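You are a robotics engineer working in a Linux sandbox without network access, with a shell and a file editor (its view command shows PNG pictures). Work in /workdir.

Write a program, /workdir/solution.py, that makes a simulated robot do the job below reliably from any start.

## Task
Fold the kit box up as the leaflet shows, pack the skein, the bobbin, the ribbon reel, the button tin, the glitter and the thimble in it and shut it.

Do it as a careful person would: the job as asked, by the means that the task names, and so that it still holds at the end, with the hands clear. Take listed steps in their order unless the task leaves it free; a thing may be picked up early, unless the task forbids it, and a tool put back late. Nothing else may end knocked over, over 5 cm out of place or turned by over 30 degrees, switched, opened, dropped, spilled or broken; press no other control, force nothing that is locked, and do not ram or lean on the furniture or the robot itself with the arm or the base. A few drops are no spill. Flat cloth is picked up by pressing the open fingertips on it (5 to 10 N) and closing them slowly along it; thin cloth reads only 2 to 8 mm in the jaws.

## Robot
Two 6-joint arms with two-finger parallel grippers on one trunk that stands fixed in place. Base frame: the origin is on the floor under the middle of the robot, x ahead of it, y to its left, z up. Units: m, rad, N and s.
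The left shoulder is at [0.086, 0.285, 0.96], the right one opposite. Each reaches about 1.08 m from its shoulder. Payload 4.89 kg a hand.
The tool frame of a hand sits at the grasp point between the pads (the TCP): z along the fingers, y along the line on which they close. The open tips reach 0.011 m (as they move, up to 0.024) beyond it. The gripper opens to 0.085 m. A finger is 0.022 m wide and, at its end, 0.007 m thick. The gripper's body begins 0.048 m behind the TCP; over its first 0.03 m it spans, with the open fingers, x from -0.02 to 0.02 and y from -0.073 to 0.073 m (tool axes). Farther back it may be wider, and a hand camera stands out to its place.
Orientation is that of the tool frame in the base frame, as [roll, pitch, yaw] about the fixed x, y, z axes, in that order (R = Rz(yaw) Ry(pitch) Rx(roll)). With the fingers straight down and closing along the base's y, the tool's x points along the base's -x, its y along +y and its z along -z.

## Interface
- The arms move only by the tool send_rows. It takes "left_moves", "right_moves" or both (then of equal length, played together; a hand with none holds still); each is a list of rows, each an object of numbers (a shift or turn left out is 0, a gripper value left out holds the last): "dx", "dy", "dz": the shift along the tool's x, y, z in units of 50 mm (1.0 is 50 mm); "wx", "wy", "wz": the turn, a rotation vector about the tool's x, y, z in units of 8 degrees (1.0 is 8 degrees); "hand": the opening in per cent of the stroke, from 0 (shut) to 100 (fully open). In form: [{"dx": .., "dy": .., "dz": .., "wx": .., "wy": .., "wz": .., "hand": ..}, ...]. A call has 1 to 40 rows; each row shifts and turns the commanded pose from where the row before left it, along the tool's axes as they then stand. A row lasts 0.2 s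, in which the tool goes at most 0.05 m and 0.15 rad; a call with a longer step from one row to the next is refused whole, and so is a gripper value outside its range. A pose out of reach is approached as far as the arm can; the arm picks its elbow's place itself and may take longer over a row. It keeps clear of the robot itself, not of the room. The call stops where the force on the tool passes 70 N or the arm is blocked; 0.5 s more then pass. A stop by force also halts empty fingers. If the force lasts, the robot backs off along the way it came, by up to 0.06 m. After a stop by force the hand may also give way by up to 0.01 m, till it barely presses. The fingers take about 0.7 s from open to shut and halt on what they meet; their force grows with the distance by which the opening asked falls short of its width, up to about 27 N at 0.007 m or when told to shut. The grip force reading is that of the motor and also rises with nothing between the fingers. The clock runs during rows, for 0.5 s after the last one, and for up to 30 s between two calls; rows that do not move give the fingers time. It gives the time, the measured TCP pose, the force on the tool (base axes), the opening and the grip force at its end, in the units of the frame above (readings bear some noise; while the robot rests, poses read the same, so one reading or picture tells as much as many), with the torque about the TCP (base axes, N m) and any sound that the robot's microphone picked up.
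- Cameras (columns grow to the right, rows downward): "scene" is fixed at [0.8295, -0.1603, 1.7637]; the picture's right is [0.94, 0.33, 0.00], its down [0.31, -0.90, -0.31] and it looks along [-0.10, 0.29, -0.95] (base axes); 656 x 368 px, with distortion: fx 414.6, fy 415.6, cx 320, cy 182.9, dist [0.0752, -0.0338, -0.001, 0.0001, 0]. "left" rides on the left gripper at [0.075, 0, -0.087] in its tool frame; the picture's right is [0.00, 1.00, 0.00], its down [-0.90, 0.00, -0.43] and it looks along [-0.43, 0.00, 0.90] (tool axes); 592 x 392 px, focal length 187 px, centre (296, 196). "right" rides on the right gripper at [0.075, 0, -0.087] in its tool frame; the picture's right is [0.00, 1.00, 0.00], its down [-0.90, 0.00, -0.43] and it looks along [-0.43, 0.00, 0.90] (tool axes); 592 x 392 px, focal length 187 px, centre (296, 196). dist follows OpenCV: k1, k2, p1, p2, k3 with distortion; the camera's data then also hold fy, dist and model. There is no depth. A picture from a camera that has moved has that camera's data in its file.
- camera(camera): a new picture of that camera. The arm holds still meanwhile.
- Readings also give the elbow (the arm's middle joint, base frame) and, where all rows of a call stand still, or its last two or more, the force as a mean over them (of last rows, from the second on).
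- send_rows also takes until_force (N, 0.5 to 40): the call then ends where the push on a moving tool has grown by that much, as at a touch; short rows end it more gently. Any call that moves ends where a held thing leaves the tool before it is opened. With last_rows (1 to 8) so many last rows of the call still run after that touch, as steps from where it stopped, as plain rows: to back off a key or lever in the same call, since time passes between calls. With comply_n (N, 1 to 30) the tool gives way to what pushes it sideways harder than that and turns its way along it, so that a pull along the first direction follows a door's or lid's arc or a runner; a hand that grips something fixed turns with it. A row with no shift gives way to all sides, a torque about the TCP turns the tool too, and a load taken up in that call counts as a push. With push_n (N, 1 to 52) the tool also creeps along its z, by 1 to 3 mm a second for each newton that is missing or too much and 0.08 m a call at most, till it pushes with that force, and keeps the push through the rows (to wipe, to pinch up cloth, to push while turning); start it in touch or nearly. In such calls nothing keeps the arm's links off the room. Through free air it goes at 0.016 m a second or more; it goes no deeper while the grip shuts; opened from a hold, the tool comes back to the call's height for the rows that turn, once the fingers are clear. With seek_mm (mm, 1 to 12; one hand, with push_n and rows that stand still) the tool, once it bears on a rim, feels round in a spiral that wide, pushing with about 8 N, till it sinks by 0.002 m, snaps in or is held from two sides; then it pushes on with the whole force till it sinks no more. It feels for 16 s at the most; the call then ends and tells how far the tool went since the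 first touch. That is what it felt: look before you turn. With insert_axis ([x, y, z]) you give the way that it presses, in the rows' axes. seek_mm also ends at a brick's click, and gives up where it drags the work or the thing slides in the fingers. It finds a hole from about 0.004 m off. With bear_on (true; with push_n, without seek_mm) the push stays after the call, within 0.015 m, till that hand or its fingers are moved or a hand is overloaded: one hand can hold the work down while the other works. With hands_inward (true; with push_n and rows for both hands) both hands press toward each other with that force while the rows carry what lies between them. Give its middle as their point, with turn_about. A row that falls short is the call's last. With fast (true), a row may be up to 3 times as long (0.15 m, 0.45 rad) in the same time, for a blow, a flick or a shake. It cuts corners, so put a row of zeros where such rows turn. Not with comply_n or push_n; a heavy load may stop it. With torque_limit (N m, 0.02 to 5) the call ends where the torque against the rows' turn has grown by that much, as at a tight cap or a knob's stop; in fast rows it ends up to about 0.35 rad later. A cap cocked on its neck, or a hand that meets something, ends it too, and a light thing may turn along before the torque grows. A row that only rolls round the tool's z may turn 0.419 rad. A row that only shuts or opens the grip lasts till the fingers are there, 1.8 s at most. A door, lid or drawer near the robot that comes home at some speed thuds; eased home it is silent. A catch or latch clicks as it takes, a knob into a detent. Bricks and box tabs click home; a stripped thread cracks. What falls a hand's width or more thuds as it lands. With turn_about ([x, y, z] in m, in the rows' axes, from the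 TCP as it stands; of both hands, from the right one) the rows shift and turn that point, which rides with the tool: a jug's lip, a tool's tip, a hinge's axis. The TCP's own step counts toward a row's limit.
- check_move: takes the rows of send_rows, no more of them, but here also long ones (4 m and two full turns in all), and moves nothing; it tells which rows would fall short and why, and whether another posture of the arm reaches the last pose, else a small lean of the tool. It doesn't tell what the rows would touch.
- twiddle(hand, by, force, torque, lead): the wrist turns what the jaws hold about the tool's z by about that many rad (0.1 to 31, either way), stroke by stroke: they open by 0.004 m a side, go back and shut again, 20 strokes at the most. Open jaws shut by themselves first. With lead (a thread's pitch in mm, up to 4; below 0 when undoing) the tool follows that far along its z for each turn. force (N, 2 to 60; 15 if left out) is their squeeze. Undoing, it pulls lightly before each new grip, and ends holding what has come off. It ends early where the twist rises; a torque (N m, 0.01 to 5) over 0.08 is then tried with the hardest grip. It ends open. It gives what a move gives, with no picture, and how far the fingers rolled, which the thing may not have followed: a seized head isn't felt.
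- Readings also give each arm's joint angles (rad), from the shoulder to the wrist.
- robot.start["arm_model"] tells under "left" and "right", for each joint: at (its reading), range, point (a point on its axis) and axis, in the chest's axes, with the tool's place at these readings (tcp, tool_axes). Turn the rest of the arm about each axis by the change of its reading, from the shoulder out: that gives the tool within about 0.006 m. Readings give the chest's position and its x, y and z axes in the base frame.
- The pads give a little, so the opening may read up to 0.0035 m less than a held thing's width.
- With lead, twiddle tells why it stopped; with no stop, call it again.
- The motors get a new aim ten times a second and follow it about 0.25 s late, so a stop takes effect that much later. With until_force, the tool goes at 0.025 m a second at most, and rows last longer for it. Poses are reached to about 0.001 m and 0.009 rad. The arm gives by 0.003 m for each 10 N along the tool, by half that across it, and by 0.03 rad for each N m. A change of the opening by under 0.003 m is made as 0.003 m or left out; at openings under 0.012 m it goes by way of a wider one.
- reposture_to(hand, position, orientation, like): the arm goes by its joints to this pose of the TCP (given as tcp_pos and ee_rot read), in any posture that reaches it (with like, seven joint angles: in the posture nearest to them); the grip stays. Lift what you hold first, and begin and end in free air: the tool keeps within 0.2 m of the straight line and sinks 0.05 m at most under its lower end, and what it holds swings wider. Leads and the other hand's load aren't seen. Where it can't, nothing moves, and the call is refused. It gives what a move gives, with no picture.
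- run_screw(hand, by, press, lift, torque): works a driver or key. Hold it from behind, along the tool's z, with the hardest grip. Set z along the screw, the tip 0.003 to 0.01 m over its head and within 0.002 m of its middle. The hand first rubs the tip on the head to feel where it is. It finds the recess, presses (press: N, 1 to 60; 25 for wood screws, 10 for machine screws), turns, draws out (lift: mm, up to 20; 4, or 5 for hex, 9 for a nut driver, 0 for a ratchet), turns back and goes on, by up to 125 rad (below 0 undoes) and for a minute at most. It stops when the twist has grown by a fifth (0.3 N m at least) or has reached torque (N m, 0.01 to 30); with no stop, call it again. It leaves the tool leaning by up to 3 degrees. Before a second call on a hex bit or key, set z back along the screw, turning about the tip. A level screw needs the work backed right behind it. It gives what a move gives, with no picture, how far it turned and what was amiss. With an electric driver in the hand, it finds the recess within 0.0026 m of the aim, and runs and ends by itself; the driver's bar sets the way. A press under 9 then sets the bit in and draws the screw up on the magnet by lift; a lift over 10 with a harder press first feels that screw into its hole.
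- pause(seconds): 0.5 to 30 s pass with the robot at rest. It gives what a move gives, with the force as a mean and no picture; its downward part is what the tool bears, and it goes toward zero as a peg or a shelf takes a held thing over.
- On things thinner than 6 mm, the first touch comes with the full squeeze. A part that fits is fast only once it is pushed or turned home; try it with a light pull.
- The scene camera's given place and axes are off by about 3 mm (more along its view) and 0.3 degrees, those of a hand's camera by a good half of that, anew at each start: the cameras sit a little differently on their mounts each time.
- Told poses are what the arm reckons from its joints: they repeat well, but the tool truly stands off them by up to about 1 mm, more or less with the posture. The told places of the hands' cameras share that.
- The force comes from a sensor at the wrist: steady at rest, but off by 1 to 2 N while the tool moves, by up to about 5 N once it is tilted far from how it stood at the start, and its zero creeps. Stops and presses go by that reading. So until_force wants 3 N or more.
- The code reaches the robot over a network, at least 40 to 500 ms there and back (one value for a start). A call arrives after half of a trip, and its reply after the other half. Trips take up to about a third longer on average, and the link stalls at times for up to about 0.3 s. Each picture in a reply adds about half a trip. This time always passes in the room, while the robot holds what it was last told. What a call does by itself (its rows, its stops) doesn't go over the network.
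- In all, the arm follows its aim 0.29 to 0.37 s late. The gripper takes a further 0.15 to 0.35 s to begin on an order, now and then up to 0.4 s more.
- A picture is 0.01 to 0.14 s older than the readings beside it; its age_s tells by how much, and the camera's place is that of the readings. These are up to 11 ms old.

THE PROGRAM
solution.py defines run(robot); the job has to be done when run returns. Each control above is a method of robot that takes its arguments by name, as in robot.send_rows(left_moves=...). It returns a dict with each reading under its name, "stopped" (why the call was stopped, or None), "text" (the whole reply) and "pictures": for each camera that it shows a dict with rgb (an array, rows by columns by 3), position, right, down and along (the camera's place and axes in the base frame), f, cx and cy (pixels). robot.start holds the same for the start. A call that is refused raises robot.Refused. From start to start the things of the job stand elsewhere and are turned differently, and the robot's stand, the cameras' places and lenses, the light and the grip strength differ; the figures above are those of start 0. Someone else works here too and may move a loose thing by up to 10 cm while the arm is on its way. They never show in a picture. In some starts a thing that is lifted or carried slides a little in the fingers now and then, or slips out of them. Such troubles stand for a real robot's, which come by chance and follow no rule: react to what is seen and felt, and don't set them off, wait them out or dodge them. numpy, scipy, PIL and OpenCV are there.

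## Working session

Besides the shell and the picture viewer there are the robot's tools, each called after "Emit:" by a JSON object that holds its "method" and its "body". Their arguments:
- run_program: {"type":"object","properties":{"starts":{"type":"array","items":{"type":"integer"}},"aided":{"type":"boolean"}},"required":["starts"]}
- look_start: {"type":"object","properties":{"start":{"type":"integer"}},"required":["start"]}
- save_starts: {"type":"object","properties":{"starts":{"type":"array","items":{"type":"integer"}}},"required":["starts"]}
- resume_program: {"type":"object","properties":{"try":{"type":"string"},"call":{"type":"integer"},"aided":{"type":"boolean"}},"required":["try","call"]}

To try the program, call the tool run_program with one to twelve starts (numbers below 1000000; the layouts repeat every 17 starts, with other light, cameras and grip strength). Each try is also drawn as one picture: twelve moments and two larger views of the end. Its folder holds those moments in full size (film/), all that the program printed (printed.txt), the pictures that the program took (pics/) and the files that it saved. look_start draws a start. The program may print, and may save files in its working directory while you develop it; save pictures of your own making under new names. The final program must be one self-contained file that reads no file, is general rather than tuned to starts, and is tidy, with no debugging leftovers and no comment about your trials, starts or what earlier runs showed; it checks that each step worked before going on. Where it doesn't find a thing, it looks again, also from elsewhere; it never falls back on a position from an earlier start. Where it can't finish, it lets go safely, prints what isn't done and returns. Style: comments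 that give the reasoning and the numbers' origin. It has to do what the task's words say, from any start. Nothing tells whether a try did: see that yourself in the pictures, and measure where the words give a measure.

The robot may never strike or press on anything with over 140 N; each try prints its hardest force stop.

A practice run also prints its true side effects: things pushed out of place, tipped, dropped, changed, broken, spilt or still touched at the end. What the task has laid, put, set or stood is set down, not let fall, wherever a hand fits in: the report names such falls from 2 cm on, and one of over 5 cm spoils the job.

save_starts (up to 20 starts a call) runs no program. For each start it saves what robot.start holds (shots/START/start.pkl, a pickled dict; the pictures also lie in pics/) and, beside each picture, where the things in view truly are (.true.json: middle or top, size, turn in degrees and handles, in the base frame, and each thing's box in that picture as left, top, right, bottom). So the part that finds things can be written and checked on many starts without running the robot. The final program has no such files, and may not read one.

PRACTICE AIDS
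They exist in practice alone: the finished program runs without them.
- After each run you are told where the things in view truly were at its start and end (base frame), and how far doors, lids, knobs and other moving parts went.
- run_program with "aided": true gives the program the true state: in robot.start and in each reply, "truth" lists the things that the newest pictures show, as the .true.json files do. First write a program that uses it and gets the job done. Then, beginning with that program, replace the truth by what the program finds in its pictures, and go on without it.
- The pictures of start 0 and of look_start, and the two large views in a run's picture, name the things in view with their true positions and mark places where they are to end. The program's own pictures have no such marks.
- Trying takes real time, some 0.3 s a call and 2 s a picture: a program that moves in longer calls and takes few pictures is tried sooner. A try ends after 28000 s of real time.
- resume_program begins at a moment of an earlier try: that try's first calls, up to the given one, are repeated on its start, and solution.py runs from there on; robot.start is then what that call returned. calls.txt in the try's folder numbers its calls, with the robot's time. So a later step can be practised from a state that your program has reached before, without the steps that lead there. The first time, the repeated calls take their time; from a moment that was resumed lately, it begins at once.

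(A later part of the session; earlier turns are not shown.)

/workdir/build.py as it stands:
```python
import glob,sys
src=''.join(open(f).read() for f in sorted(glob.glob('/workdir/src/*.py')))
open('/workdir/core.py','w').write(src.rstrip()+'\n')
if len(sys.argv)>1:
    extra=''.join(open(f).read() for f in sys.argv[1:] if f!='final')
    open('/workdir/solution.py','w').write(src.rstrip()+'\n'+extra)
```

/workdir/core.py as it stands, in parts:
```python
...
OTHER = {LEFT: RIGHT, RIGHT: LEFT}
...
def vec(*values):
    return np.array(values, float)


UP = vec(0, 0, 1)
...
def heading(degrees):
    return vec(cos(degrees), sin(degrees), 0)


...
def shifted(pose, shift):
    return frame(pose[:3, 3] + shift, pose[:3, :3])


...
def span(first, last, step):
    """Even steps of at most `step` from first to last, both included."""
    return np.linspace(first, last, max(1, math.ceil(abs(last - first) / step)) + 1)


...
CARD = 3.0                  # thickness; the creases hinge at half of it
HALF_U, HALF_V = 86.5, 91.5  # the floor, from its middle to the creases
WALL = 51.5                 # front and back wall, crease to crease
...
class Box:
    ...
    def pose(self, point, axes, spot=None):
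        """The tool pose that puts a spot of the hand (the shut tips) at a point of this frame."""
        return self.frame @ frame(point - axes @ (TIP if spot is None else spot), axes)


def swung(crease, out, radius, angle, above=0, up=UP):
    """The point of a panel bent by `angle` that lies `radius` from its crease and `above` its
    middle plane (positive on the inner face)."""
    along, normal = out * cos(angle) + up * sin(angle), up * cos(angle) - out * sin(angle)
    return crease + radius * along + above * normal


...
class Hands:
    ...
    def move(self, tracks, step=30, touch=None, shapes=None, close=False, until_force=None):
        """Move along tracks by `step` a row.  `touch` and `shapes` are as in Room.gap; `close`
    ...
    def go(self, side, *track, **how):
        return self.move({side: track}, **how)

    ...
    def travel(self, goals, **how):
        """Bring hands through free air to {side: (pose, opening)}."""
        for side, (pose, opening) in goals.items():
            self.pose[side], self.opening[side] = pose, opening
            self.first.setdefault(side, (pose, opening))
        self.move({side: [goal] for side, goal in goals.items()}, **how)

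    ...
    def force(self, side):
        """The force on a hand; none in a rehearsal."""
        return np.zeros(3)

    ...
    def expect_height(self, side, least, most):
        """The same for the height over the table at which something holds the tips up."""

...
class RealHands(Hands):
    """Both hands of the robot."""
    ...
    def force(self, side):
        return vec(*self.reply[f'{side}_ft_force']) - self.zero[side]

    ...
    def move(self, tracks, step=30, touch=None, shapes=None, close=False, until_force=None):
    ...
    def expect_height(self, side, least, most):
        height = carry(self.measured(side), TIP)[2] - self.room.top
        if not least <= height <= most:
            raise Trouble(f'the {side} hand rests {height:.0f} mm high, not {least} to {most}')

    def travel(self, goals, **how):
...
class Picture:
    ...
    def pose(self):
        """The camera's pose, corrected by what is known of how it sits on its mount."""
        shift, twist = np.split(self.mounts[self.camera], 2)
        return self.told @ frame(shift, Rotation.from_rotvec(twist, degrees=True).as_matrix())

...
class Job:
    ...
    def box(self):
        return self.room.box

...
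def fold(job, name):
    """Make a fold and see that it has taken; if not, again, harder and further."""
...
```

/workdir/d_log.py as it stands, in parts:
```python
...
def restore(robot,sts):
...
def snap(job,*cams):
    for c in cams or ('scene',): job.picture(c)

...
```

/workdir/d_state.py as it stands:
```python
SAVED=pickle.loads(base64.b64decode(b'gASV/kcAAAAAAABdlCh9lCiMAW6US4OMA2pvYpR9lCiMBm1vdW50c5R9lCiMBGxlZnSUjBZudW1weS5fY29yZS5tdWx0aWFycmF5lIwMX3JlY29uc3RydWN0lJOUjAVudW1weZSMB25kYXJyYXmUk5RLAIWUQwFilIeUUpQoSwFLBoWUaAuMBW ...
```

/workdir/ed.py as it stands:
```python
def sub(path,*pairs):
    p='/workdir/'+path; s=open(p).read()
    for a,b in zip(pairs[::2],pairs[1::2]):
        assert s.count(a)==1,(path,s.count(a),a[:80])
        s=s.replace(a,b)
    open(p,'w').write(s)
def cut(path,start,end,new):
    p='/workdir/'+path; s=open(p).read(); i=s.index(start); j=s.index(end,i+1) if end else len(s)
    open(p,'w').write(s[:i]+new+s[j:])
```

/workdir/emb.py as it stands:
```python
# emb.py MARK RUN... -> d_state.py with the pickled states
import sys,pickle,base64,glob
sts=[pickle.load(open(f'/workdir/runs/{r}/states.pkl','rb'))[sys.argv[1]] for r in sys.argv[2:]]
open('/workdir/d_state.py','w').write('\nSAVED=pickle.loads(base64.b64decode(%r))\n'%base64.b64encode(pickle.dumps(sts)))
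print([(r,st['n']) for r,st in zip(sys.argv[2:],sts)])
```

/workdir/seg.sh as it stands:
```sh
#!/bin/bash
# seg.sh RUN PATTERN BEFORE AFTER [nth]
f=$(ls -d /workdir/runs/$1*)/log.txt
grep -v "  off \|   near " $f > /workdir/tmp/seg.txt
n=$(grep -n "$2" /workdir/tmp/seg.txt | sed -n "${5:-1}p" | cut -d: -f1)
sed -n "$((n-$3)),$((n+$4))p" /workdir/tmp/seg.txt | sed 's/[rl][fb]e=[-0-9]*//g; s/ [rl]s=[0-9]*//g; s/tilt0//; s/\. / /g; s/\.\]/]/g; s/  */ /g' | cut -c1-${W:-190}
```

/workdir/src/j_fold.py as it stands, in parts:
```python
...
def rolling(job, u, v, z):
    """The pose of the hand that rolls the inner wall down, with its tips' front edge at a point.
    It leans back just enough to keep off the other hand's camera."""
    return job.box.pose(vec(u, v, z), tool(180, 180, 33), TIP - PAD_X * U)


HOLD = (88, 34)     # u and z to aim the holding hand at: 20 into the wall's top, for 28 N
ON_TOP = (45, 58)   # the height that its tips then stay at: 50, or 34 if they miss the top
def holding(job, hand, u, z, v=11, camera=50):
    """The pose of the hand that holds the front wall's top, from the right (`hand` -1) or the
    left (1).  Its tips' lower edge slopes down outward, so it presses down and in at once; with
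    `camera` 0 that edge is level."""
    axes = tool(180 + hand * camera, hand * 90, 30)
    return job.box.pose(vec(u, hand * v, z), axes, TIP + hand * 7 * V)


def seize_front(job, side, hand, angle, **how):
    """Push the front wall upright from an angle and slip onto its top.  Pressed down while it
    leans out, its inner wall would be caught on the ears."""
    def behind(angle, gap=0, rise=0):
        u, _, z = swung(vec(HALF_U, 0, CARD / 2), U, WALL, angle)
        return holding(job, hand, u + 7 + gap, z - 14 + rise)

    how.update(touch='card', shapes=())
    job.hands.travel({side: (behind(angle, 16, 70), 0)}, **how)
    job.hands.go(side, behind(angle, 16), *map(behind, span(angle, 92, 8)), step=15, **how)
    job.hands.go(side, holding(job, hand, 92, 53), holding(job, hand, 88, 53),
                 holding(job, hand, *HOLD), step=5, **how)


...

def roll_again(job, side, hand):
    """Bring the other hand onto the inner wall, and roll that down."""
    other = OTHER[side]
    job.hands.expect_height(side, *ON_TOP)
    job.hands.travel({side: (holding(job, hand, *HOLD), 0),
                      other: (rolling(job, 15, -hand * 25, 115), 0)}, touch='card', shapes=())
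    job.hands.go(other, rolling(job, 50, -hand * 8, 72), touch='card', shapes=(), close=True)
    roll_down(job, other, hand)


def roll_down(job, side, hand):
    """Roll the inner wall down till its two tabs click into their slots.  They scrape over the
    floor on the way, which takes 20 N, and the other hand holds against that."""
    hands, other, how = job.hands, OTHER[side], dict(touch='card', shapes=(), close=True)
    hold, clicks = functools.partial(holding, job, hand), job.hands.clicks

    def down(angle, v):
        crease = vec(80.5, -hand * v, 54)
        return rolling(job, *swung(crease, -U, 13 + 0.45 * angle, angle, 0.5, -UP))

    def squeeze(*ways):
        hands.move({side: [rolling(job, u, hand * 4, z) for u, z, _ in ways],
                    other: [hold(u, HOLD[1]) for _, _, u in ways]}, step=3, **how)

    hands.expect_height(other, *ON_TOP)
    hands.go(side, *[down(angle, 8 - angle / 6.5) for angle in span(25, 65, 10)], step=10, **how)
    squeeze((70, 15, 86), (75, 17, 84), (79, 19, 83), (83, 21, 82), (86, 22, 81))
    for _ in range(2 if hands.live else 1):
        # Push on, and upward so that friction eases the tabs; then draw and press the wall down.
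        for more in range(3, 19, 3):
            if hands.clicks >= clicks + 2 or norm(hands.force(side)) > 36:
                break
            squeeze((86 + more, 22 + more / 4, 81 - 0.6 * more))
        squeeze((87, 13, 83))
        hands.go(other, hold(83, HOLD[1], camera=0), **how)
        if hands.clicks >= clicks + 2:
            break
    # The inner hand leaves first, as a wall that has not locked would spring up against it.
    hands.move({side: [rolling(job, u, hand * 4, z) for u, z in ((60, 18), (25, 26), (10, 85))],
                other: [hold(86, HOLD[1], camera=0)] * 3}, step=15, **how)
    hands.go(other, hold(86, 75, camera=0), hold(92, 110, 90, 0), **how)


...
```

```bash
cd /workdir && sed -n 1,83p src/h_plan.py; sed -n 144,180p src/h_plan.py
```

```text
# ---------------------------------------------------------------------------------------------
# Choosing how to do a step
# ---------------------------------------------------------------------------------------------

CAMERA = vec(75, 0, -87)    # where a hand's camera sits, in the tool frame
# Standard errors of a camera's place and turn on its mount, from the robot's description.
MOUNT_DOUBT = vec(2, 2, 3, 0.25, 0.25, 0.25)


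def risk(gap, spare=2):
    """Gaps under 25 and joints near their stops cost extra, on the scale of a step's variants."""
    return np.where((gap < 0) | (spare < 1), np.inf,
                    (np.clip(25 - gap, 0, 25) / 8) ** 2 + 2 * np.clip(2 - spare, 0, 1))


class Stand:
    """A place for the hand that does not act: in the air, or pressing down with a force."""

    def __init__(self, cost, pose, force=0, away=70 * UP):
        self.cost, self.pose, self.force = cost, pose, force
        self.above = shifted(pose, away) if force else pose

    def follow(self, change):
        """Go along with a small change in the place of the card that is pressed on."""
        if self.force:
            self.pose, self.above = change @ self.pose, change @ self.above


# A planned step: the script's arguments, the hands that rehearsed it, the idle hand's stand, and
# the script that both hands go on with, if any.
Way = collections.namedtuple('Way', 'cost script arguments trial stand sequel', defaults=[None] * 5)


class Job:
    """The robot, what it knows of the room, and the means to plan a step."""

    def __init__(self, robot):
        self.room = Room()
        self.hands = RealHands(robot, self.room)
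        self.mounts = {camera: np.zeros(6) for camera in (LEFT, RIGHT, 'scene')}
        self.load = None        # one of the six things, while a hand holds it
        self.failures = 0       # how often the fold in hand has not taken

    @property
    def box(self):
        return self.room.box

    def place_box(self, box):
        """Take the box to be elsewhere, and what is packed in it along with it."""
        change = box.frame @ invert(self.box.frame)
        for name, thing in self.room.things.items():
            if is_packed(self, thing):
                self.room.things[name] = thing.moved(change @ thing.frame)
        self.room.box = box

    def pictures_in(self, reply):
        arms = [Posture(side, self.hands.measured(side)).spheres(self.hands.width(side))
                for side in OTHER]
        return [Picture(shot, camera, arms, self.mounts)
                for camera, shot in reply['pictures'].items()]

    def picture(self, camera):
        pictures = self.pictures_in(self.hands.call('camera', camera=camera))
        return next(picture for picture in pictures if picture.camera == camera)

    def twin(self, sides=OTHER):
        """A copy to rehearse with, that has these hands only."""
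        twin = copy.copy(self)
        twin.room = copy.copy(self.room)
        twin.room.box, twin.room.things = self.box.bent({}), dict(self.room.things)
        twin.hands = Hands(twin.room, {side: self.hands.pose[side] for side in sides},
                           {side: self.hands.opening[side] for side in sides})
        return twin

    def rehearse(self, script, arguments, sides=OTHER):
        """Play a script on the model.  Returns the hands that played it, or None if it fails."""
        trial = self.twin(sides)
        try:
            script(trial, *arguments)
        except NoWay:
            return None
        return trial.hands

    def effort(self, side, posture):
        """A small cost for the way from where an arm is to each pose of a posture."""
        here = self.hands.pose[side]
        roll = posture.joints[:, 5] - Posture(side, here).joints[:, 5]
        return np.abs(roll) / 8 + norm(posture.poses[:, :3, 3] - here[:3, 3]) / 1000

    def begin(self, way):
        """Bring both hands to where a planned step starts."""
        goals = dict(way.trial.first)
        if way.stand is not None:
            other = OTHER[way.arguments[0]]
            goals[other] = way.stand.above, 0 if way.stand.force else self.hands.opening[other]
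        self.hands.travel(goals)

    def view(self, target, distance, sides=OTHER, cameras=range(0, 360, 45)):
        """A picture of a point from about straight above, by a hand whose camera stands toward
        one of these azimuths.  It comes in a list, which is empty if no hand gets there."""
        # This line of sight passes through the part of the picture that the fingers leave free.
        spot = CAMERA + distance * vec(-0.1, 0, 1)

        def look_from(job, side, axes):
            job.hands.travel({side: (frame(target - axes @ spot, axes), STROKE)})

        variants = []
        for side, camera, lean in itertools.product(sides, cameras, (0, 15, 30, 45)):
            axes = tool(camera, azimuth(self.hands.home(side)[:3, 3] * (0, 1, 0) - target), lean)
            if not self.load or side != self.load.side:
                variants.append((lean / 8, (side, axes)))
        way = self.plan(look_from, variants, self.parking)
        if way is None:
            return []
        self.begin(way)
        return [self.picture(way.arguments[0])]
```

```bash
cd /workdir && export OMP_NUM_THREADS=1 OPENBLAS_NUM_THREADS=1 && cat > e.py <<'EOF'
from ed import *
cut('src/j_fold.py','def seize_front(','def roll_again(','''def behind_front(job, hand, angle, gap=0, rise=0):
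    """The holding hand's pose against the outside of the front wall, 14 under its top."""
    u, _, z = swung(vec(HALF_U, 0, CARD / 2), U, WALL, angle)
    return holding(job, hand, u + 7 + gap, z - 14 + rise)


def seize_front(job, side, hand, angle):
    """Push the front wall upright from an angle, and only then slip onto its top: pressed down
    while it leans out, it would get its inner wall caught on the ears."""
    behind = functools.partial(behind_front, job, hand)
    how = dict(touch='card', shapes=(), close=True)
    job.hands.go(side, behind(angle, 16, 40), behind(angle, 16), *map(behind, span(angle, 92, 8)),
                 step=15, **how)
    job.hands.go(side, holding(job, hand, 92, 53), holding(job, hand, 88, 53),
                 holding(job, hand, *HOLD), step=5, **how)


def roll(job, side, hand):
    """Bring the other hand onto the front wall's top, and roll the inner wall down."""
    job.hands.travel({side: (rolling(job, 58, -hand * 8, 56), 0),
                      OTHER[side]: (holding(job, hand, 110, 95, 90), 0)}, touch='card', shapes=())
    seize_front(job, OTHER[side], hand, 62)     # it has sprung back to about 70 meanwhile
    roll_down(job, side, hand)


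def catch_front(job, side, hand):
    """Seize a front wall that has been raised before, and has sprung right back."""
    now = job.box.angle['front wall']
    job.hands.travel({side: (behind_front(job, hand, now, 16, 85), 0)})
    seize_front(job, side, hand, now)


''')
EOF
python e.py; cat > d_x.py <<'EOF'

@guarded
def run(robot):
    job=restore(robot,SAVED)
    fold(job,'front wall')
EOF
python emb.py "fold the left back ear" 060_start{17,22,30,33,19,18,28,32} && python build.py d_log.py d_state.py d_x.py
```

```text
[('060_start17', 131), ('060_start22', 127), ('060_start30', 126), ('060_start33', 120), ('060_start19', 131), ('060_start18', 135), ('060_start28', 123), ('060_start32', 133)]
```

Emit:
{"method": "resume_program", "body": {"try": "060_start17", "call": 131, "aided": true}}

```text
start 17: the program ran to its end; ended at 363 s after 37 calls; force stops 0; side effects: none; picture: runs/063_start17/film.png
truly, at the start (base frame, m): kit box middle [0.626, 0.231, 0.741], turned 103.0 degrees; skein middle [1.079, 0.239, 0.756], turned -86.0 degrees; kit box inside top [0.625, 0.231, 0.743], turned 103.0 degrees; bobbin middle [0.88, 0.362, 0.753], turned 143.0 degrees; ribbon reel middle [1.035, 0.065, 0.749], turned 67.0 degrees; button tin middle [0.951, 0.15, 0.75], turned -91.0 degrees; glitter middle [0.825, 0.07, 0.752], turned -24.0 degrees; thimble middle [1.004, 0.141, 0.751], turned 42.0 degrees; kit box right back ear middle [0.491, 0.32, 0.741], turned to 0.0 degrees (shut 90.0, open 0.0); kit box right side middle [0.6, 0.345, 0.741], turned to 0.0 degrees (shut 90.0, open 0.0); kit box back wall middle [0.517, 0.206, 0.741], turned to -0.0 degrees (shut 90.0, open 0.0); leaflet middle [0.735, 0.502, 0.873], turned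 2.0 degrees; kit box right lid wing middle [0.385, 0.285, 0.741], turned to 0.0 degrees (shut 90.0, open 0.0); kit box right front ear middle [0.71, 0.371, 0.741], turned to -0.0 degrees (shut 90.0, open 0.0); kit box lid middle [0.413, 0.182, 0.741], turned to 0.0 degrees (shut 90.0, open 0.0); kit box left back ear middle [0.544, 0.092, 0.741], turned to 0.0 degrees (shut 90.0, open 0.0)
truly, at the end (base frame, m): kit box middle [0.569, 0.118, 0.741], turned 74.0 degrees; skein middle [1.079, 0.239, 0.756], turned -86.0 degrees; kit box inside top [0.567, 0.119, 0.743], turned 74.0 degrees; bobbin middle [0.88, 0.362, 0.753], turned 143.0 degrees; ribbon reel middle [1.035, 0.065, 0.749], turned 67.0 degrees; button tin middle [0.951, 0.15, 0.75], turned -91.0 degrees; glitter middle [0.825, 0.07, 0.752], turned -24.0 degrees; thimble middle [1.004, 0.141, 0.751], turned 42.0 degrees; kit box wall top middle [0.649, 0.096, 0.793], turned to 79.7 degrees (shut 90.0, open 0.0); kit box left side middle [0.544, 0.03, 0.767], turned to 90.1 degrees (shut 90.0, open 0.0); kit box inner wall middle [0.646, 0.097, 0.769], turned to 99.3 degrees (shut 90.0, open 0.0); kit box front wall middle [0.653, 0.095, 0.767], turned to 89.5 degrees (shut 90.0, open 0.0); kit box left front ear middle [0.633, 0.036, 0.767], turned to 89.6 degrees (shut 90.0, open 0.0); kit box left back ear middle [0.473, 0.08, 0.767], turned to 92.4 degrees (shut 90.0, open 0.0); kit box right side middle [0.594, 0.206, 0.767], turned to 90.1 degrees (shut 90.0, open 0.0); kit box right back ear middle [0.507, 0.201, 0.767], turned to 92.0 degrees (shut 90.0, open 0.0)
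truly, parts that move: kit box right back ear turns from 90 (shut) to 0 (open) degrees: 0 at the start, 0 to 92.9 on the way, 92 at the end; kit box right side turns from 90 (shut) to 0 (open) degrees: 0 at the start, 0 to 90.1 on the way, 90.1 at the end; kit box back wall turns from 90 (shut) to 0 (open) degrees: -0 at the start, -0.1 to -0 on the way, -0 at the end; kit box right lid wing turns from 90 (shut) to 0 (open) degrees: 0 at the start, 0 to 0 on the way, 0 at the end; kit box right front ear turns from 90 (shut) to 0 (open) degrees: -0 at the start, -0 to 90.2 on the way, 89.6 at the end; kit box lid turns from 90 (shut) to 0 (open) degrees: 0 at the start, 0 to 0.6 on the way, 0.6 at the end; kit box left back ear turns from 90 (shut) to 0 (open) degrees: 0 at the start, 0 to 93.2 on the way, 92.4 at the end; kit box left front ear turns from 90 (shut) to 0 (open) degrees: 91.6 at the start, 89 to 91.7 on the way, 89.6 at the end
```

```bash
cd /workdir && ./seg.sh 063 "begin" -18 50
```

```text
./seg.sh: line 6: n--18: arithmetic syntax error in expression (error token is "18")
```

```bash
cd /workdir && ./seg.sh 063 "begin" 0 70 | tail -28
```

```text
144 t308 L[175.1 7.2 41.2] F[5 0 2] w0.0 r[-121.9 -34.5 6.6] F[-7 -3 29] w0.0 
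145 t311 L[206.7 7.4 28.1] F[-0 -0 0] w0.0 r[-121.9 -34.5 6.5] F[-7 -3 30] w0.0 
146 t317 L[161 7.2 53.3] F[ 0 -0 0] w0.0 r[-121.7 -34.5 6.5] F[-7 -3 30] w0.0 
147 t320 L[96.2 7.4 66.3] F[ 2 -0 1] w0.0 r[-121.7 -34.4 6.6] F[-6 -3 29] w0.0 
148 t323 L[83.1 7.6 57.3] F[-0 2 12] w0.0 r[-121.6 -34.4 6.6] F[-6 -3 29] w0.0 
149 t324 L[83.5 7.3 55.3] F[-0 3 18] w0.0 r[-121.5 -34.4 6.6] F[-6 -3 29] w0.0 
150 t325 L[83.4 7.3 55 ] F[-2 3 20] w0.0 r[-121.5 -34.4 6.6] F[-6 -3 28] w0.0 
151 t326 L[83.3 7.3 54.9] F[-2 3 21] w0.0 r[-121.5 -34.4 6.6] F[-5 -3 28] w0.0 
152 t330 l[83.2 7.2 54.8] F[-2 3 21] w0.0 r[-121.5 -34.4 6.6] F[-5 -3 28] w0.0 
153 t331 L[49.4 7.1 50 ] F[1 1 2] w0.0 r[-121.5 -34.4 6.6] F[-5 -3 28] w0.0 
154 t333 R[-121.4 -35.4 77.4] F[-0 -0 -0] w0.0 
155 t338 R[113.6 -86.3 98.7] F[0 0 0] w0.0 
156 t342 R[96.3 -8.1 42.2] F[ 2 -0 -1] w0.0 
157 t344 R[94.7 -7.4 49.6] F[ 1 -0 22] w0.0 
158 t346 L[50.6 -2.3 13.7] F[-11 3 14] w0.0 r[94.8 -8.5 37.7] F[ 8 -2 -1] w0.0 
159 t349 L[68 -5.1 14.5] F[-30 4 3] w0.0 R[ 95.4 -11.6 39.8] F[30 -4 0] w0.0 
160 t350 L[68.6 -5.6 15.5] F[-37 4 4] w0.0 R[ 95.9 -12.2 40.9] F[39 -5 0] w0.0 
161 t352 L[69.2 -4.8 8.8] F[-27 3 13] w0.0 R[ 97 -12.3 38.1] F[28 -5 -3] w0.0 ['heard: click, click']
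162 t354 l[66.8 -6.6 8.5] F[-34 -0 14] w0.0 R[95.9 -7.2 43.1] F[37 3 1] w0.0 
163 t358 L[ 0.8 -4.2 78.1] F[1 0 0] w0.0 R[85 -6.1 38.5] F[-0 -0 -0] w0.0 
164 t360 R[ 90.7 -84.9 114.4] F[-0 1 -0] w0.0 
165 pic left true@[-13.4 17 ] -15.9 fw=90 wt=80 iw=99
166 pic right true@[-13.4 17 ] -15.9 fw=90 wt=80 iw=99
 locate 2 False ['223/297', '0/5'] est@[570.9 119.9 739.9] -15.4 fw=83 wt=84 iw=84 | true@[-1.3 -2.3] -0.6 fw=90 wt=80 iw=99
 begin 0.1 look_from ['right', ''] least 85 
167 t363 R[ 91.5 -0.5 164.2] F[ 0 -0 -1] w85.0 
168 pic right true@[-13.4 17 ] -15.9 fw=90 wt=80 iw=99
 locate 3 True ['327/386', '0/0'] est@[570.8 119.9 739.9] -15.5 fw=90 wt=90 iw=90 | true@[-1.2 -2.3] -0.5 fw=90 wt=80 iw=99
```

```bash
cd /workdir && export OMP_NUM_THREADS=1 OPENBLAS_NUM_THREADS=1 && cat > e.py <<'EOF'
from ed import *
cut('src/j_fold.py','def behind_front(','def roll_again(','''def roll(job, side, hand):
    """Bring the other hand onto the front wall's top, and roll the inner wall down."""
    other, how = OTHER[side], dict(touch='card', shapes=(), close=True)
    job.hands.travel({side: (rolling(job, 58, -hand * 8, 56), 0),
                      other: (holding(job, hand, 92, 95, 90), 0)}, touch='card', shapes=())
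    job.hands.go(other, holding(job, hand, 97, 70), **how)
    job.hands.go(other, holding(job, hand, 94, 51), holding(job, hand, *HOLD), step=6, **how)
    roll_down(job, side, hand)


def catch_front(job, side, hand):
    """Push a front wall that has sprung back upright again, and slip onto its top."""
    def behind(angle, gap=0, rise=0):
        u, _, z = swung(vec(HALF_U, 0, CARD / 2), U, WALL, angle)
        return holding(job, hand, u + 7 + gap, z - 14 + rise)

    now, how = job.box.angle['front wall'], dict(touch='card', shapes=())
    job.hands.travel({side: (behind(now, 16, 85), 0)})
    job.hands.go(side, behind(now, 16), *map(behind, span(now, 92, 8)), step=15, **how)
    job.hands.go(side, holding(job, hand, 92, 53), holding(job, hand, 88, 53),
                 holding(job, hand, *HOLD), step=5, **how)


''')
cut('src/j_fold.py','def roll_down(','    hands.go(side, *[down(angle','''def roll_down(job, side, hand):
    """Roll the inner wall down till its two tabs click into their slots.  They scrape over the
    floor on the way, which takes 20 N, and the other hand holds against that."""
    hands, other, how = job.hands, OTHER[side], dict(touch='card', shapes=(), close=True)
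    clicks, forward = hands.clicks, heading(job.box.yaw)
    hands.expect_height(other, *ON_TOP)
    # Once upright, the wall bears on the ears and pushes back.  While it leans out, the inner wall
    # would be caught on top of them, so it is drawn in till it does.
    if hands.force(other) @ forward < 12:
        hands.press(other, -forward, 16, 15)
    more = hands.pose[other][:3, 3] - holding(job, hand, *HOLD)[:3, 3]

    def hold(*place, **options):
        return shifted(holding(job, hand, *place, **options), more)

    def down(angle, v):
        crease = vec(80.5, -hand * v, 54)
        return rolling(job, *swung(crease, -U, 13 + 0.45 * angle, angle, 0.5, -UP))

    def squeeze(*ways):
        hands.move({side: [rolling(job, u, hand * 4, z) for u, z, _ in ways],
                    other: [hold(u, HOLD[1]) for _, _, u in ways]}, step=3, **how)

''')
sub('src/j_fold.py',"hands.go(other, hold(86, 75, camera=0), hold(92, 110, 90, 0), **how)","hands.go(other, hold(86, 75, camera=0), hold(92, 110, v=90, camera=0), **how)")
EOF
python e.py; cat > d_x.py <<'EOF'
_press=RealHands.press
def press(self,side,direction,force,within):
    if force==16: snap(JOB[0],side)
    _press(self,side,direction,force,within)
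    if force==16: snap(JOB[0],side)
RealHands.press=press
@guarded
def run(robot):
    job=restore(robot,SAVED)
    fold(job,'front wall')
EOF
python build.py d_log.py d_state.py d_x.py; sed -n '/^def roll_down/,/^def raise_back/p' src/j_fold.py
```

```text
def roll_down(job, side, hand):
    """Roll the inner wall down till its two tabs click into their slots.  They scrape over the
    floor on the way, which takes 20 N, and the other hand holds against that."""
    hands, other, how = job.hands, OTHER[side], dict(touch='card', shapes=(), close=True)
    clicks, forward = hands.clicks, heading(job.box.yaw)
    hands.expect_height(other, *ON_TOP)
    # Once upright, the wall bears on the ears and pushes back.  While it leans out, the inner wall
    # would be caught on top of them, so it is drawn in till it does.
    if hands.force(other) @ forward < 12:
        hands.press(other, -forward, 16, 15)
    more = hands.pose[other][:3, 3] - holding(job, hand, *HOLD)[:3, 3]

    def hold(*place, **options):
        return shifted(holding(job, hand, *place, **options), more)

    def down(angle, v):
        crease = vec(80.5, -hand * v, 54)
        return rolling(job, *swung(crease, -U, 13 + 0.45 * angle, angle, 0.5, -UP))

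    def squeeze(*ways):
        hands.move({side: [rolling(job, u, hand * 4, z) for u, z, _ in ways],
                    other: [hold(u, HOLD[1]) for _, _, u in ways]}, step=3, **how)

    hands.go(side, *[down(angle, 8 - angle / 6.5) for angle in span(25, 65, 10)], step=10, **how)
    squeeze((70, 15, 86), (75, 17, 84), (79, 19, 83), (83, 21, 82), (86, 22, 81))
    for _ in range(2 if hands.live else 1):
        # Push on, and upward so that friction eases the tabs; then draw and press the wall down.
        for more in range(3, 19, 3):
            if hands.clicks >= clicks + 2 or norm(hands.force(side)) > 36:
                break
            squeeze((86 + more, 22 + more / 4, 81 - 0.6 * more))
        squeeze((87, 13, 83))
        hands.go(other, hold(83, HOLD[1], camera=0), **how)
        if hands.clicks >= clicks + 2:
            break
    # The inner hand leaves first, as a wall that has not locked would spring up against it.
    hands.move({side: [rolling(job, u, hand * 4, z) for u, z in ((60, 18), (25, 26), (10, 85))],
                other: [hold(86, HOLD[1], camera=0)] * 3}, step=15, **how)
    hands.go(other, hold(86, 75, camera=0), hold(92, 110, v=90, camera=0), **how)


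def raise_back(job, side, hand, camera, slant):
```

Emit:
{"method": "resume_program", "body": {"try": "060_start17", "call": 131, "aided": true}}

```text
start 17: the program ran to its end; ended at 463 s after 101 calls; force stops 0; side effects: none; picture: runs/064_start17/film.png
truly, at the start (base frame, m): kit box middle [0.626, 0.231, 0.741], turned 103.0 degrees; skein middle [1.079, 0.239, 0.756], turned -86.0 degrees; kit box inside top [0.625, 0.231, 0.743], turned 103.0 degrees; bobbin middle [0.88, 0.362, 0.753], turned 143.0 degrees; ribbon reel middle [1.035, 0.065, 0.749], turned 67.0 degrees; button tin middle [0.951, 0.15, 0.75], turned -91.0 degrees; glitter middle [0.825, 0.07, 0.752], turned -24.0 degrees; thimble middle [1.004, 0.141, 0.751], turned 42.0 degrees; kit box right back ear middle [0.491, 0.32, 0.741], turned to 0.0 degrees (shut 90.0, open 0.0); kit box right side middle [0.6, 0.345, 0.741], turned to 0.0 degrees (shut 90.0, open 0.0); kit box back wall middle [0.517, 0.206, 0.741], turned to -0.0 degrees (shut 90.0, open 0.0); leaflet middle [0.735, 0.502, 0.873], turned 2.0 degrees; kit box right lid wing middle [0.385, 0.285, 0.741], turned to 0.0 degrees (shut 90.0, open 0.0); kit box right front ear middle [0.71, 0.371, 0.741], turned to -0.0 degrees (shut 90.0, open 0.0); kit box lid middle [0.413, 0.182, 0.741], turned to 0.0 degrees (shut 90.0, open 0.0); kit box left back ear middle [0.544, 0.092, 0.741], turned to 0.0 degrees (shut 90.0, open 0.0)
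truly, at the end (base frame, m): kit box middle [0.647, 0.098, 0.742], turned 111.0 degrees; skein middle [1.079, 0.239, 0.756], turned -86.0 degrees; kit box inside top [0.645, 0.098, 0.743], turned 111.0 degrees; bobbin middle [0.88, 0.362, 0.753], turned 143.0 degrees; ribbon reel middle [1.035, 0.065, 0.749], turned 67.0 degrees; button tin middle [0.951, 0.15, 0.75], turned -91.0 degrees; glitter middle [0.825, 0.07, 0.752], turned -24.0 degrees; thimble middle [1.004, 0.141, 0.751], turned 42.0 degrees; kit box right back ear middle [0.548, 0.126, 0.766], turned to 92.3 degrees (shut 90.0, open 0.0); kit box right side middle [0.614, 0.183, 0.767], turned to 91.4 degrees (shut 90.0, open 0.0); kit box wall top middle [0.725, 0.129, 0.793], turned to 86.2 degrees (shut 90.0, open 0.0); kit box left back ear middle [0.594, 0.01, 0.766], turned to 92.7 degrees (shut 90.0, open 0.0); kit box back wall middle [0.543, 0.057, 0.742], turned to -0.2 degrees (shut 90.0, open 0.0); kit box inner wall middle [0.721, 0.127, 0.768], turned to 93.0 degrees (shut 90.0, open 0.0); kit box right front ear middle [0.702, 0.186, 0.766], turned to 89.6 degrees (shut 90.0, open 0.0); kit box front wall middle [0.728, 0.13, 0.767], turned to 89.5 degrees (shut 90.0, open 0.0)
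truly, parts that move: kit box right back ear turns from 90 (shut) to 0 (open) degrees: 0 at the start, 0 to 92.9 on the way, 92.3 at the end; kit box right side turns from 90 (shut) to 0 (open) degrees: 0 at the start, 0 to 91.7 on the way, 91.4 at the end; kit box back wall turns from 90 (shut) to 0 (open) degrees: -0 at the start, -0.5 to 0.3 on the way, -0.2 at the end; kit box right lid wing turns from 90 (shut) to 0 (open) degrees: 0 at the start, 0 to 0.1 on the way, 0.1 at the end; kit box right front ear turns from 90 (shut) to 0 (open) degrees: -0 at the start, -0 to 91.4 on the way, 89.6 at the end; kit box lid turns from 90 (shut) to 0 (open) degrees: 0 at the start, -0.3 to 0.6 on the way, 0.1 at the end; kit box left back ear turns from 90 (shut) to 0 (open) degrees: 0 at the start, 0 to 93.2 on the way, 92.7 at the end; kit box left front ear turns from 90 (shut) to 0 (open) degrees: 91.6 at the start, 88.7 to 91.9 on the way, 89.6 at the end
The front wall is 20 degrees short
```

```bash
cd /workdir && ./seg.sh 064 "begin" 0 70 | tail -n +33 | grep -v TRUE
```

```text
155 t338 
156 t340 R[ 98 -86.5 96.7] F[-0 0 0] w0.0 
157 t341 R[103.1 -7.7 71.7] F[-0 -0 0] w0.0 
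158 t343 l[48.1 7.2 50.9] F[0 1 4] w0.0 R[100.8 -7.3 54.8] F[ 8 -1 34] w0.0 
159 pic right true@[1.6 0.2] 0.1 fw=73 wt=85 iw=26
160 t345 l[47.6 7.4 50.3] F[-2 1 4] w0.0 R[99.8 -7.4 54.9] F[15 1 33] w0.0 
161 pic right true@[1.6 0.2] 0.1 fw=73 wt=85 iw=26
162 t347 L[51.2 -2.8 12.9] F[-10 3 18] w0.0 r[93.6 -7.4 56.9] F[-10 -2 42] w0.0 
163 t350 L[69.2 -5 11.1] F[-16 0 -4] w0.0 R[90.7 -7.4 56.3] F[ 8 -1 36] w0.0 
164 t351 L[73.8 -4.3 12.3] F[-13 2 -3] w0.0 R[94 -6.5 56.5] F[ 5 -7 32] w0.0 
165 t352 L[77.6 -3.9 13.9] F[-12 3 -1] w0.0 R[96.2 -5.3 56.7] F[ 8 -9 27] w0.0 
166 t353 L[80.3 -2.9 14.7] F[-15 6 0] w0.0 R[97.1 -3.1 56.7] F[ 10 -12 21] w0.0 
167 t355 L[84.4 -2.9 16.3] F[-12 5 0] w0.0 R[98.1 1.2 57.2] F[ 10 -11 17] w0.0 
168 t356 L[87.2 -3.1 16.4] F[-13 6 -1] w0.0 R[98.8 4.6 58.2] F[11 -7 11] w0.0 
169 t357 L[93.5 -4.1 18.1] F[-3 2 -2] w0.0 R[95.6 10.6 57.1] F[ 3 -2 6] w0.0 ['heard: click, click']
170 t360 L[79.4 -4.7 9.1] F[4 1 5] w0.0 R[105.8 11.6 53.4] F[-4 -0 0] w0.0 
171 t362 l[78.9 -4.8 9 ] F[2 1 6] w0.0 R[101.4 13.2 54.9] F[-0 0 0] w0.0 
172 t364 L[ 1.4 -4.6 77 ] F[1 0 1] w0.0 R[104.6 13.4 54.6] F[ 0 -0 -0] w0.0 
173 t366 R[111.2 -66.2 131.3] F[ 0 -0 -0] w0.0 
174 pic left true@[37.5 9.2] 1.1 fw=90 wt=82 iw=98
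175 pic right true@[37.5 9.2] 1.1 wt=82 iw=98
 locate 2 False ['195/378', '3/20'] est@[590.3 111.5 739.9] 1.1 fw=4 wt=48 iw=66 | true@[29.6 -2 ] -0.1 wt=82 iw=98
 begin 0.1 look_from ['right', ''] least 85 
176 t370 R[ 93.2 0.1 163 ] F[ 0 0 -0] w85.0 
177 pic right true@[37.5 9.2] 1.1 fw=90 wt=82 iw=98
 locate 3 False ['297/496', '0/23'] est@[590.4 111.4 739.9] 1.1 fw=49 wt=49 iw=67 | true@[29.6 -2 ] -0.1 fw=90 wt=82 iw=98
178 pic scene true@[37.5 9.2] 1.1 fw=90 wt=82 iw=98
 begin 0.0 look_from ['right', ''] least 85 
179 t373 R[ 90.4 -0 192.9] F[-0 -0 0] w85.0 
180 pic right true@[37.5 9.2] 1.1 fw=90 wt=82 iw=98
 locate 5 True ['517/850', '0/9'] est@[597.4 111.3 739.9] 1.3 fw=60 wt=48 iw=72 | true@[22.6 -1.8] -0.3 fw=90 wt=82 iw=98
PRINT The front wall is 20 degrees short
 begin 1.1 catch_front ['left', 1] least 68 (array([-35., -35., 7]), [0.37, -0.0, -0.93])
181 t379 L[-170.1 312.4 334.1] F[ 0 -1 -1] w0.0 
182 t383 R[-188.7 -527.4 335.3] F[ 0 0 -0] w85.0 
183 t387 L[140.3 6.5 118.4] F[ 0 2 -0] w0.0 
184 t390 R[-33.9 -35.5 75.9] F[-0 -1 2] w0.0 
185 pic left true@[22.6 -1.8] -0.3 fw=90 wt=82 iw=98
186 pic right true@[22.6 -1.8] -0.3 fw=90 wt=82 iw=98
```

```bash
cd /workdir && ./seg.sh 064 "The front wall is 20" 0 90 | grep -v TRUE | cut -c1-150 | grep -v "pic " | head -70
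```

```text
PRINT The front wall is 20 degrees short
 begin 1.1 catch_front ['left', 1] least 68 (array([-35., -35., 7]), [0.37, -0.0, -0.93])
181 t379 L[-170.1 312.4 334.1] F[ 0 -1 -1] w0.0 
182 t383 R[-188.7 -527.4 335.3] F[ 0 0 -0] w85.0 
183 t387 L[140.3 6.5 118.4] F[ 0 2 -0] w0.0 
184 t390 R[-33.9 -35.5 75.9] F[-0 -1 2] w0.0 
 locate 2 False ['182/288'] est@[598 110.4 739.9] 1.2 fw=60 wt=47 iw=72 | true@[22 -0.8] -0.2 fw=90 wt=82 iw=98
 begin 0.3 look_from ['right', ''] least 85 
187 t395 R[ 0.3 -49.1 149.6] F[ 0 1 -1] w84.8 
 locate 3 False ['310/589'] est@[596 110.3 739.9] 1.1 fw=58 wt=47 iw=71 | true@[24 -0.8] -0.1 fw=90 wt=82 iw=98
 begin 0.1 look_from ['right', ''] least 85 
190 t397 R[ 1.4 -46.5 179.2] F[ 0 -0 0] w84.8 
 locate 5 False ['555/1213'] est@[596.1 110.4 739.9] 1.1 fw=59 wt=48 iw=71 | true@[23.8 -0.9] -0.1 fw=90 wt=82 iw=98
 locate 5 True ['945/1228'] est@[620.8 110.6 739.9] 1.0 fw=60 wt=47 iw=71 | true@[-0.9 -0.6] -0.0 fw=90 wt=82 iw=98
 begin 0.8 catch_front ['left', 1] least 59 (array([-35., -35., 7]), [0.0, 0.37, -0.93])
192 t400 L[140 6.2 118.7] F[-0 0 -0] w0.0 
193 t403 R[-33.9 -35.5 76.8] F[-0 0 0] w0.0 
 locate 2 True ['267/456'] est@[620.5 111.5 739.9] 1.1 fw=60 wt=47 iw=71 | true@[-0.5 -1.5] -0.1 fw=90 wt=82 iw=98
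 begin 0.8 catch_front ['left', 1] least 59 (array([-35., -35., 7]), [0.0, 0.37, -0.93])
196 t405 R[-34.1 -35.5 75.6] F[-0 -0 0] w0.0 
197 t406 R[-34.2 -35.2 12 ] F[ 0 -0 0] w0.0 
198 t408 R[-33.9 -35.4 6.6] F[-8 -3 30] w0.0 
199 t409 L[139.7 6.7 118.9] F[ 0 -0 0] w0.0 r[-33.8 -35.4 6.6] F[-7 -3 31] w0.0 
200 t412 L[100.4 7.9 40.7] F[13 2 -4] w0.0 r[-34 -34.8 6.6] F[-8 -2 31] w0.0 
201 t414 L[94.6 6 50.6] F[ 0 -1 29] w0.0 r[-34.2 -34.6 6.6] F[-7 -0 30] w0.0 
202 t417 l[95.4 6.3 50.2] F[ 1 -1 30] w0.0 R[-33.3 -35.8 76.3] F[ 0 0 -0] w0.0 
203 t421 l[95.5 6.2 50.1] F[ 1 -1 29] w0.0 R[ 7.6 -24.9 108 ] F[-1 -0 1] w0.0 
204 t423 l[95.5 6.2 50.1] F[ 1 -1 29] w0.0 R[42.9 -8.9 64.8] F[ 0 -0 0] w0.0 
206 t424 L[93.2 6.2 50.3] F[ 9 -1 29] w0.0 
207 t425 L[90.7 6.5 50.3] F[ 8 -0 30] w0.0 
208 t426 L[88.2 6.6 50.2] F[11 -1 29] w0.0 
209 t427 L[85.6 6.8 50 ] F[11 -0 29] w0.0 
210 t428 L[85.6 6.8 50 ] F[14 -0 29] w0.0 
212 t431 l[84.4 7.1 50.3] F[10 1 27] w0.0 R[56.3 1.7 8.9] F[-1 -1 2] w0.0 
213 t434 L[86.6 9.7 51.2] F[37 3 23] w0.0 R[62.1 5.3 9.2] F[-44 -4 -0] w0.0 
214 t436 L[95.9 10.1 51.1] F[ 8 1 24] w0.0 R[71.9 5.8 9.3] F[-22 -1 8] w0.0 
215 t438 L[91.3 5.9 54.9] F[12 -6 28] w0.0 r[72.1 5.8 9 ] F[-20 1 8] w0.0 
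216 t440 L[94.5 10.5 52.9] F[12 0 28] w0.0 R[73.6 5.3 9 ] F[-19 1 -7] w0.0 
217 t442 L[96 11.4 53.1] F[17 -4 21] w0.0 R[75.8 6.2 9.3] F[-21 3 -8] w0.0 
218 t443 L[96.8 15.3 53.8] F[18 -5 16] w0.0 R[79.2 6.9 11.2] F[-20 4 -5] w0.0 
219 t444 L[97.2 18.1 55.1] F[16 -4 13] w0.0 R[84 6.5 13.4] F[-16 3 -4] w0.0 
220 t445 L[97 21.1 56.9] F[11 -4 11] w0.0 R[89 5.8 15.3] F[-11 2 -2] w0.0 
221 t446 L[96.4 24.3 58 ] F[ 7 -2 8] w0.0 R[93.5 4.4 16.5] F[-7 2 -1] w0.0 
222 t449 L[105.3 25.2 55.3] F[-1 1 5] w0.0 R[82.6 3.6 9.2] F[4 0 7] w0.0 
223 t451 L[101 22.5 56.1] F[0 0 4] w0.0 r[82.1 3.6 9.1] F[ 3 -0 7] w0.0 
224 t454 L[103 22.5 55.9] F[-1 -0 4] w0.0 R[ 3.2 3.5 75.9] F[ 0 0 -1] w0.0 
225 t456 L[109.1 102.3 130.3] F[-0 -0 0] w0.0 
 locate 2 False ['49/337', '1/7'] est@[631.9 102.2 739.9] 9.6 fw=80 wt=81 iw=81 | true@[14.2 -6.7] 11.4 fw=90 wt=86 iw=93
 begin 0.2 look_from ['left', ''] least 85 
228 t459 L[ 91.8 -0.8 162.3] F[-1 -2 1] w84.8 
 locate 3 False ['312/430', '0/0'] est@[648.9 98.6 739.9] 21.3 fw=91 wt=39 iw=36 | true@[-2 0.1] -0.3 fw=90 wt=86 iw=93
 begin 0.0 look_from ['left', ''] least 85 
231 t462 L[ 88.6 0.5 192.2] F[ 0 -1 -0] w84.8 
 locate 5 False ['109/684', '3/7'] est@[635.7 100.6 739.9] 13.1 fw=82 wt=81 iw=81 | true@[10.4 -5.1] 7.9 fw=90 wt=86 iw=93
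 locate 5 True ['624/740', '0/0'] est@[648.8 98.5 739.9] 21.4 fw=90 wt=90 iw=90 | true@[-1.9 0.2] -0.4 fw=90 wt=86 iw=93
```

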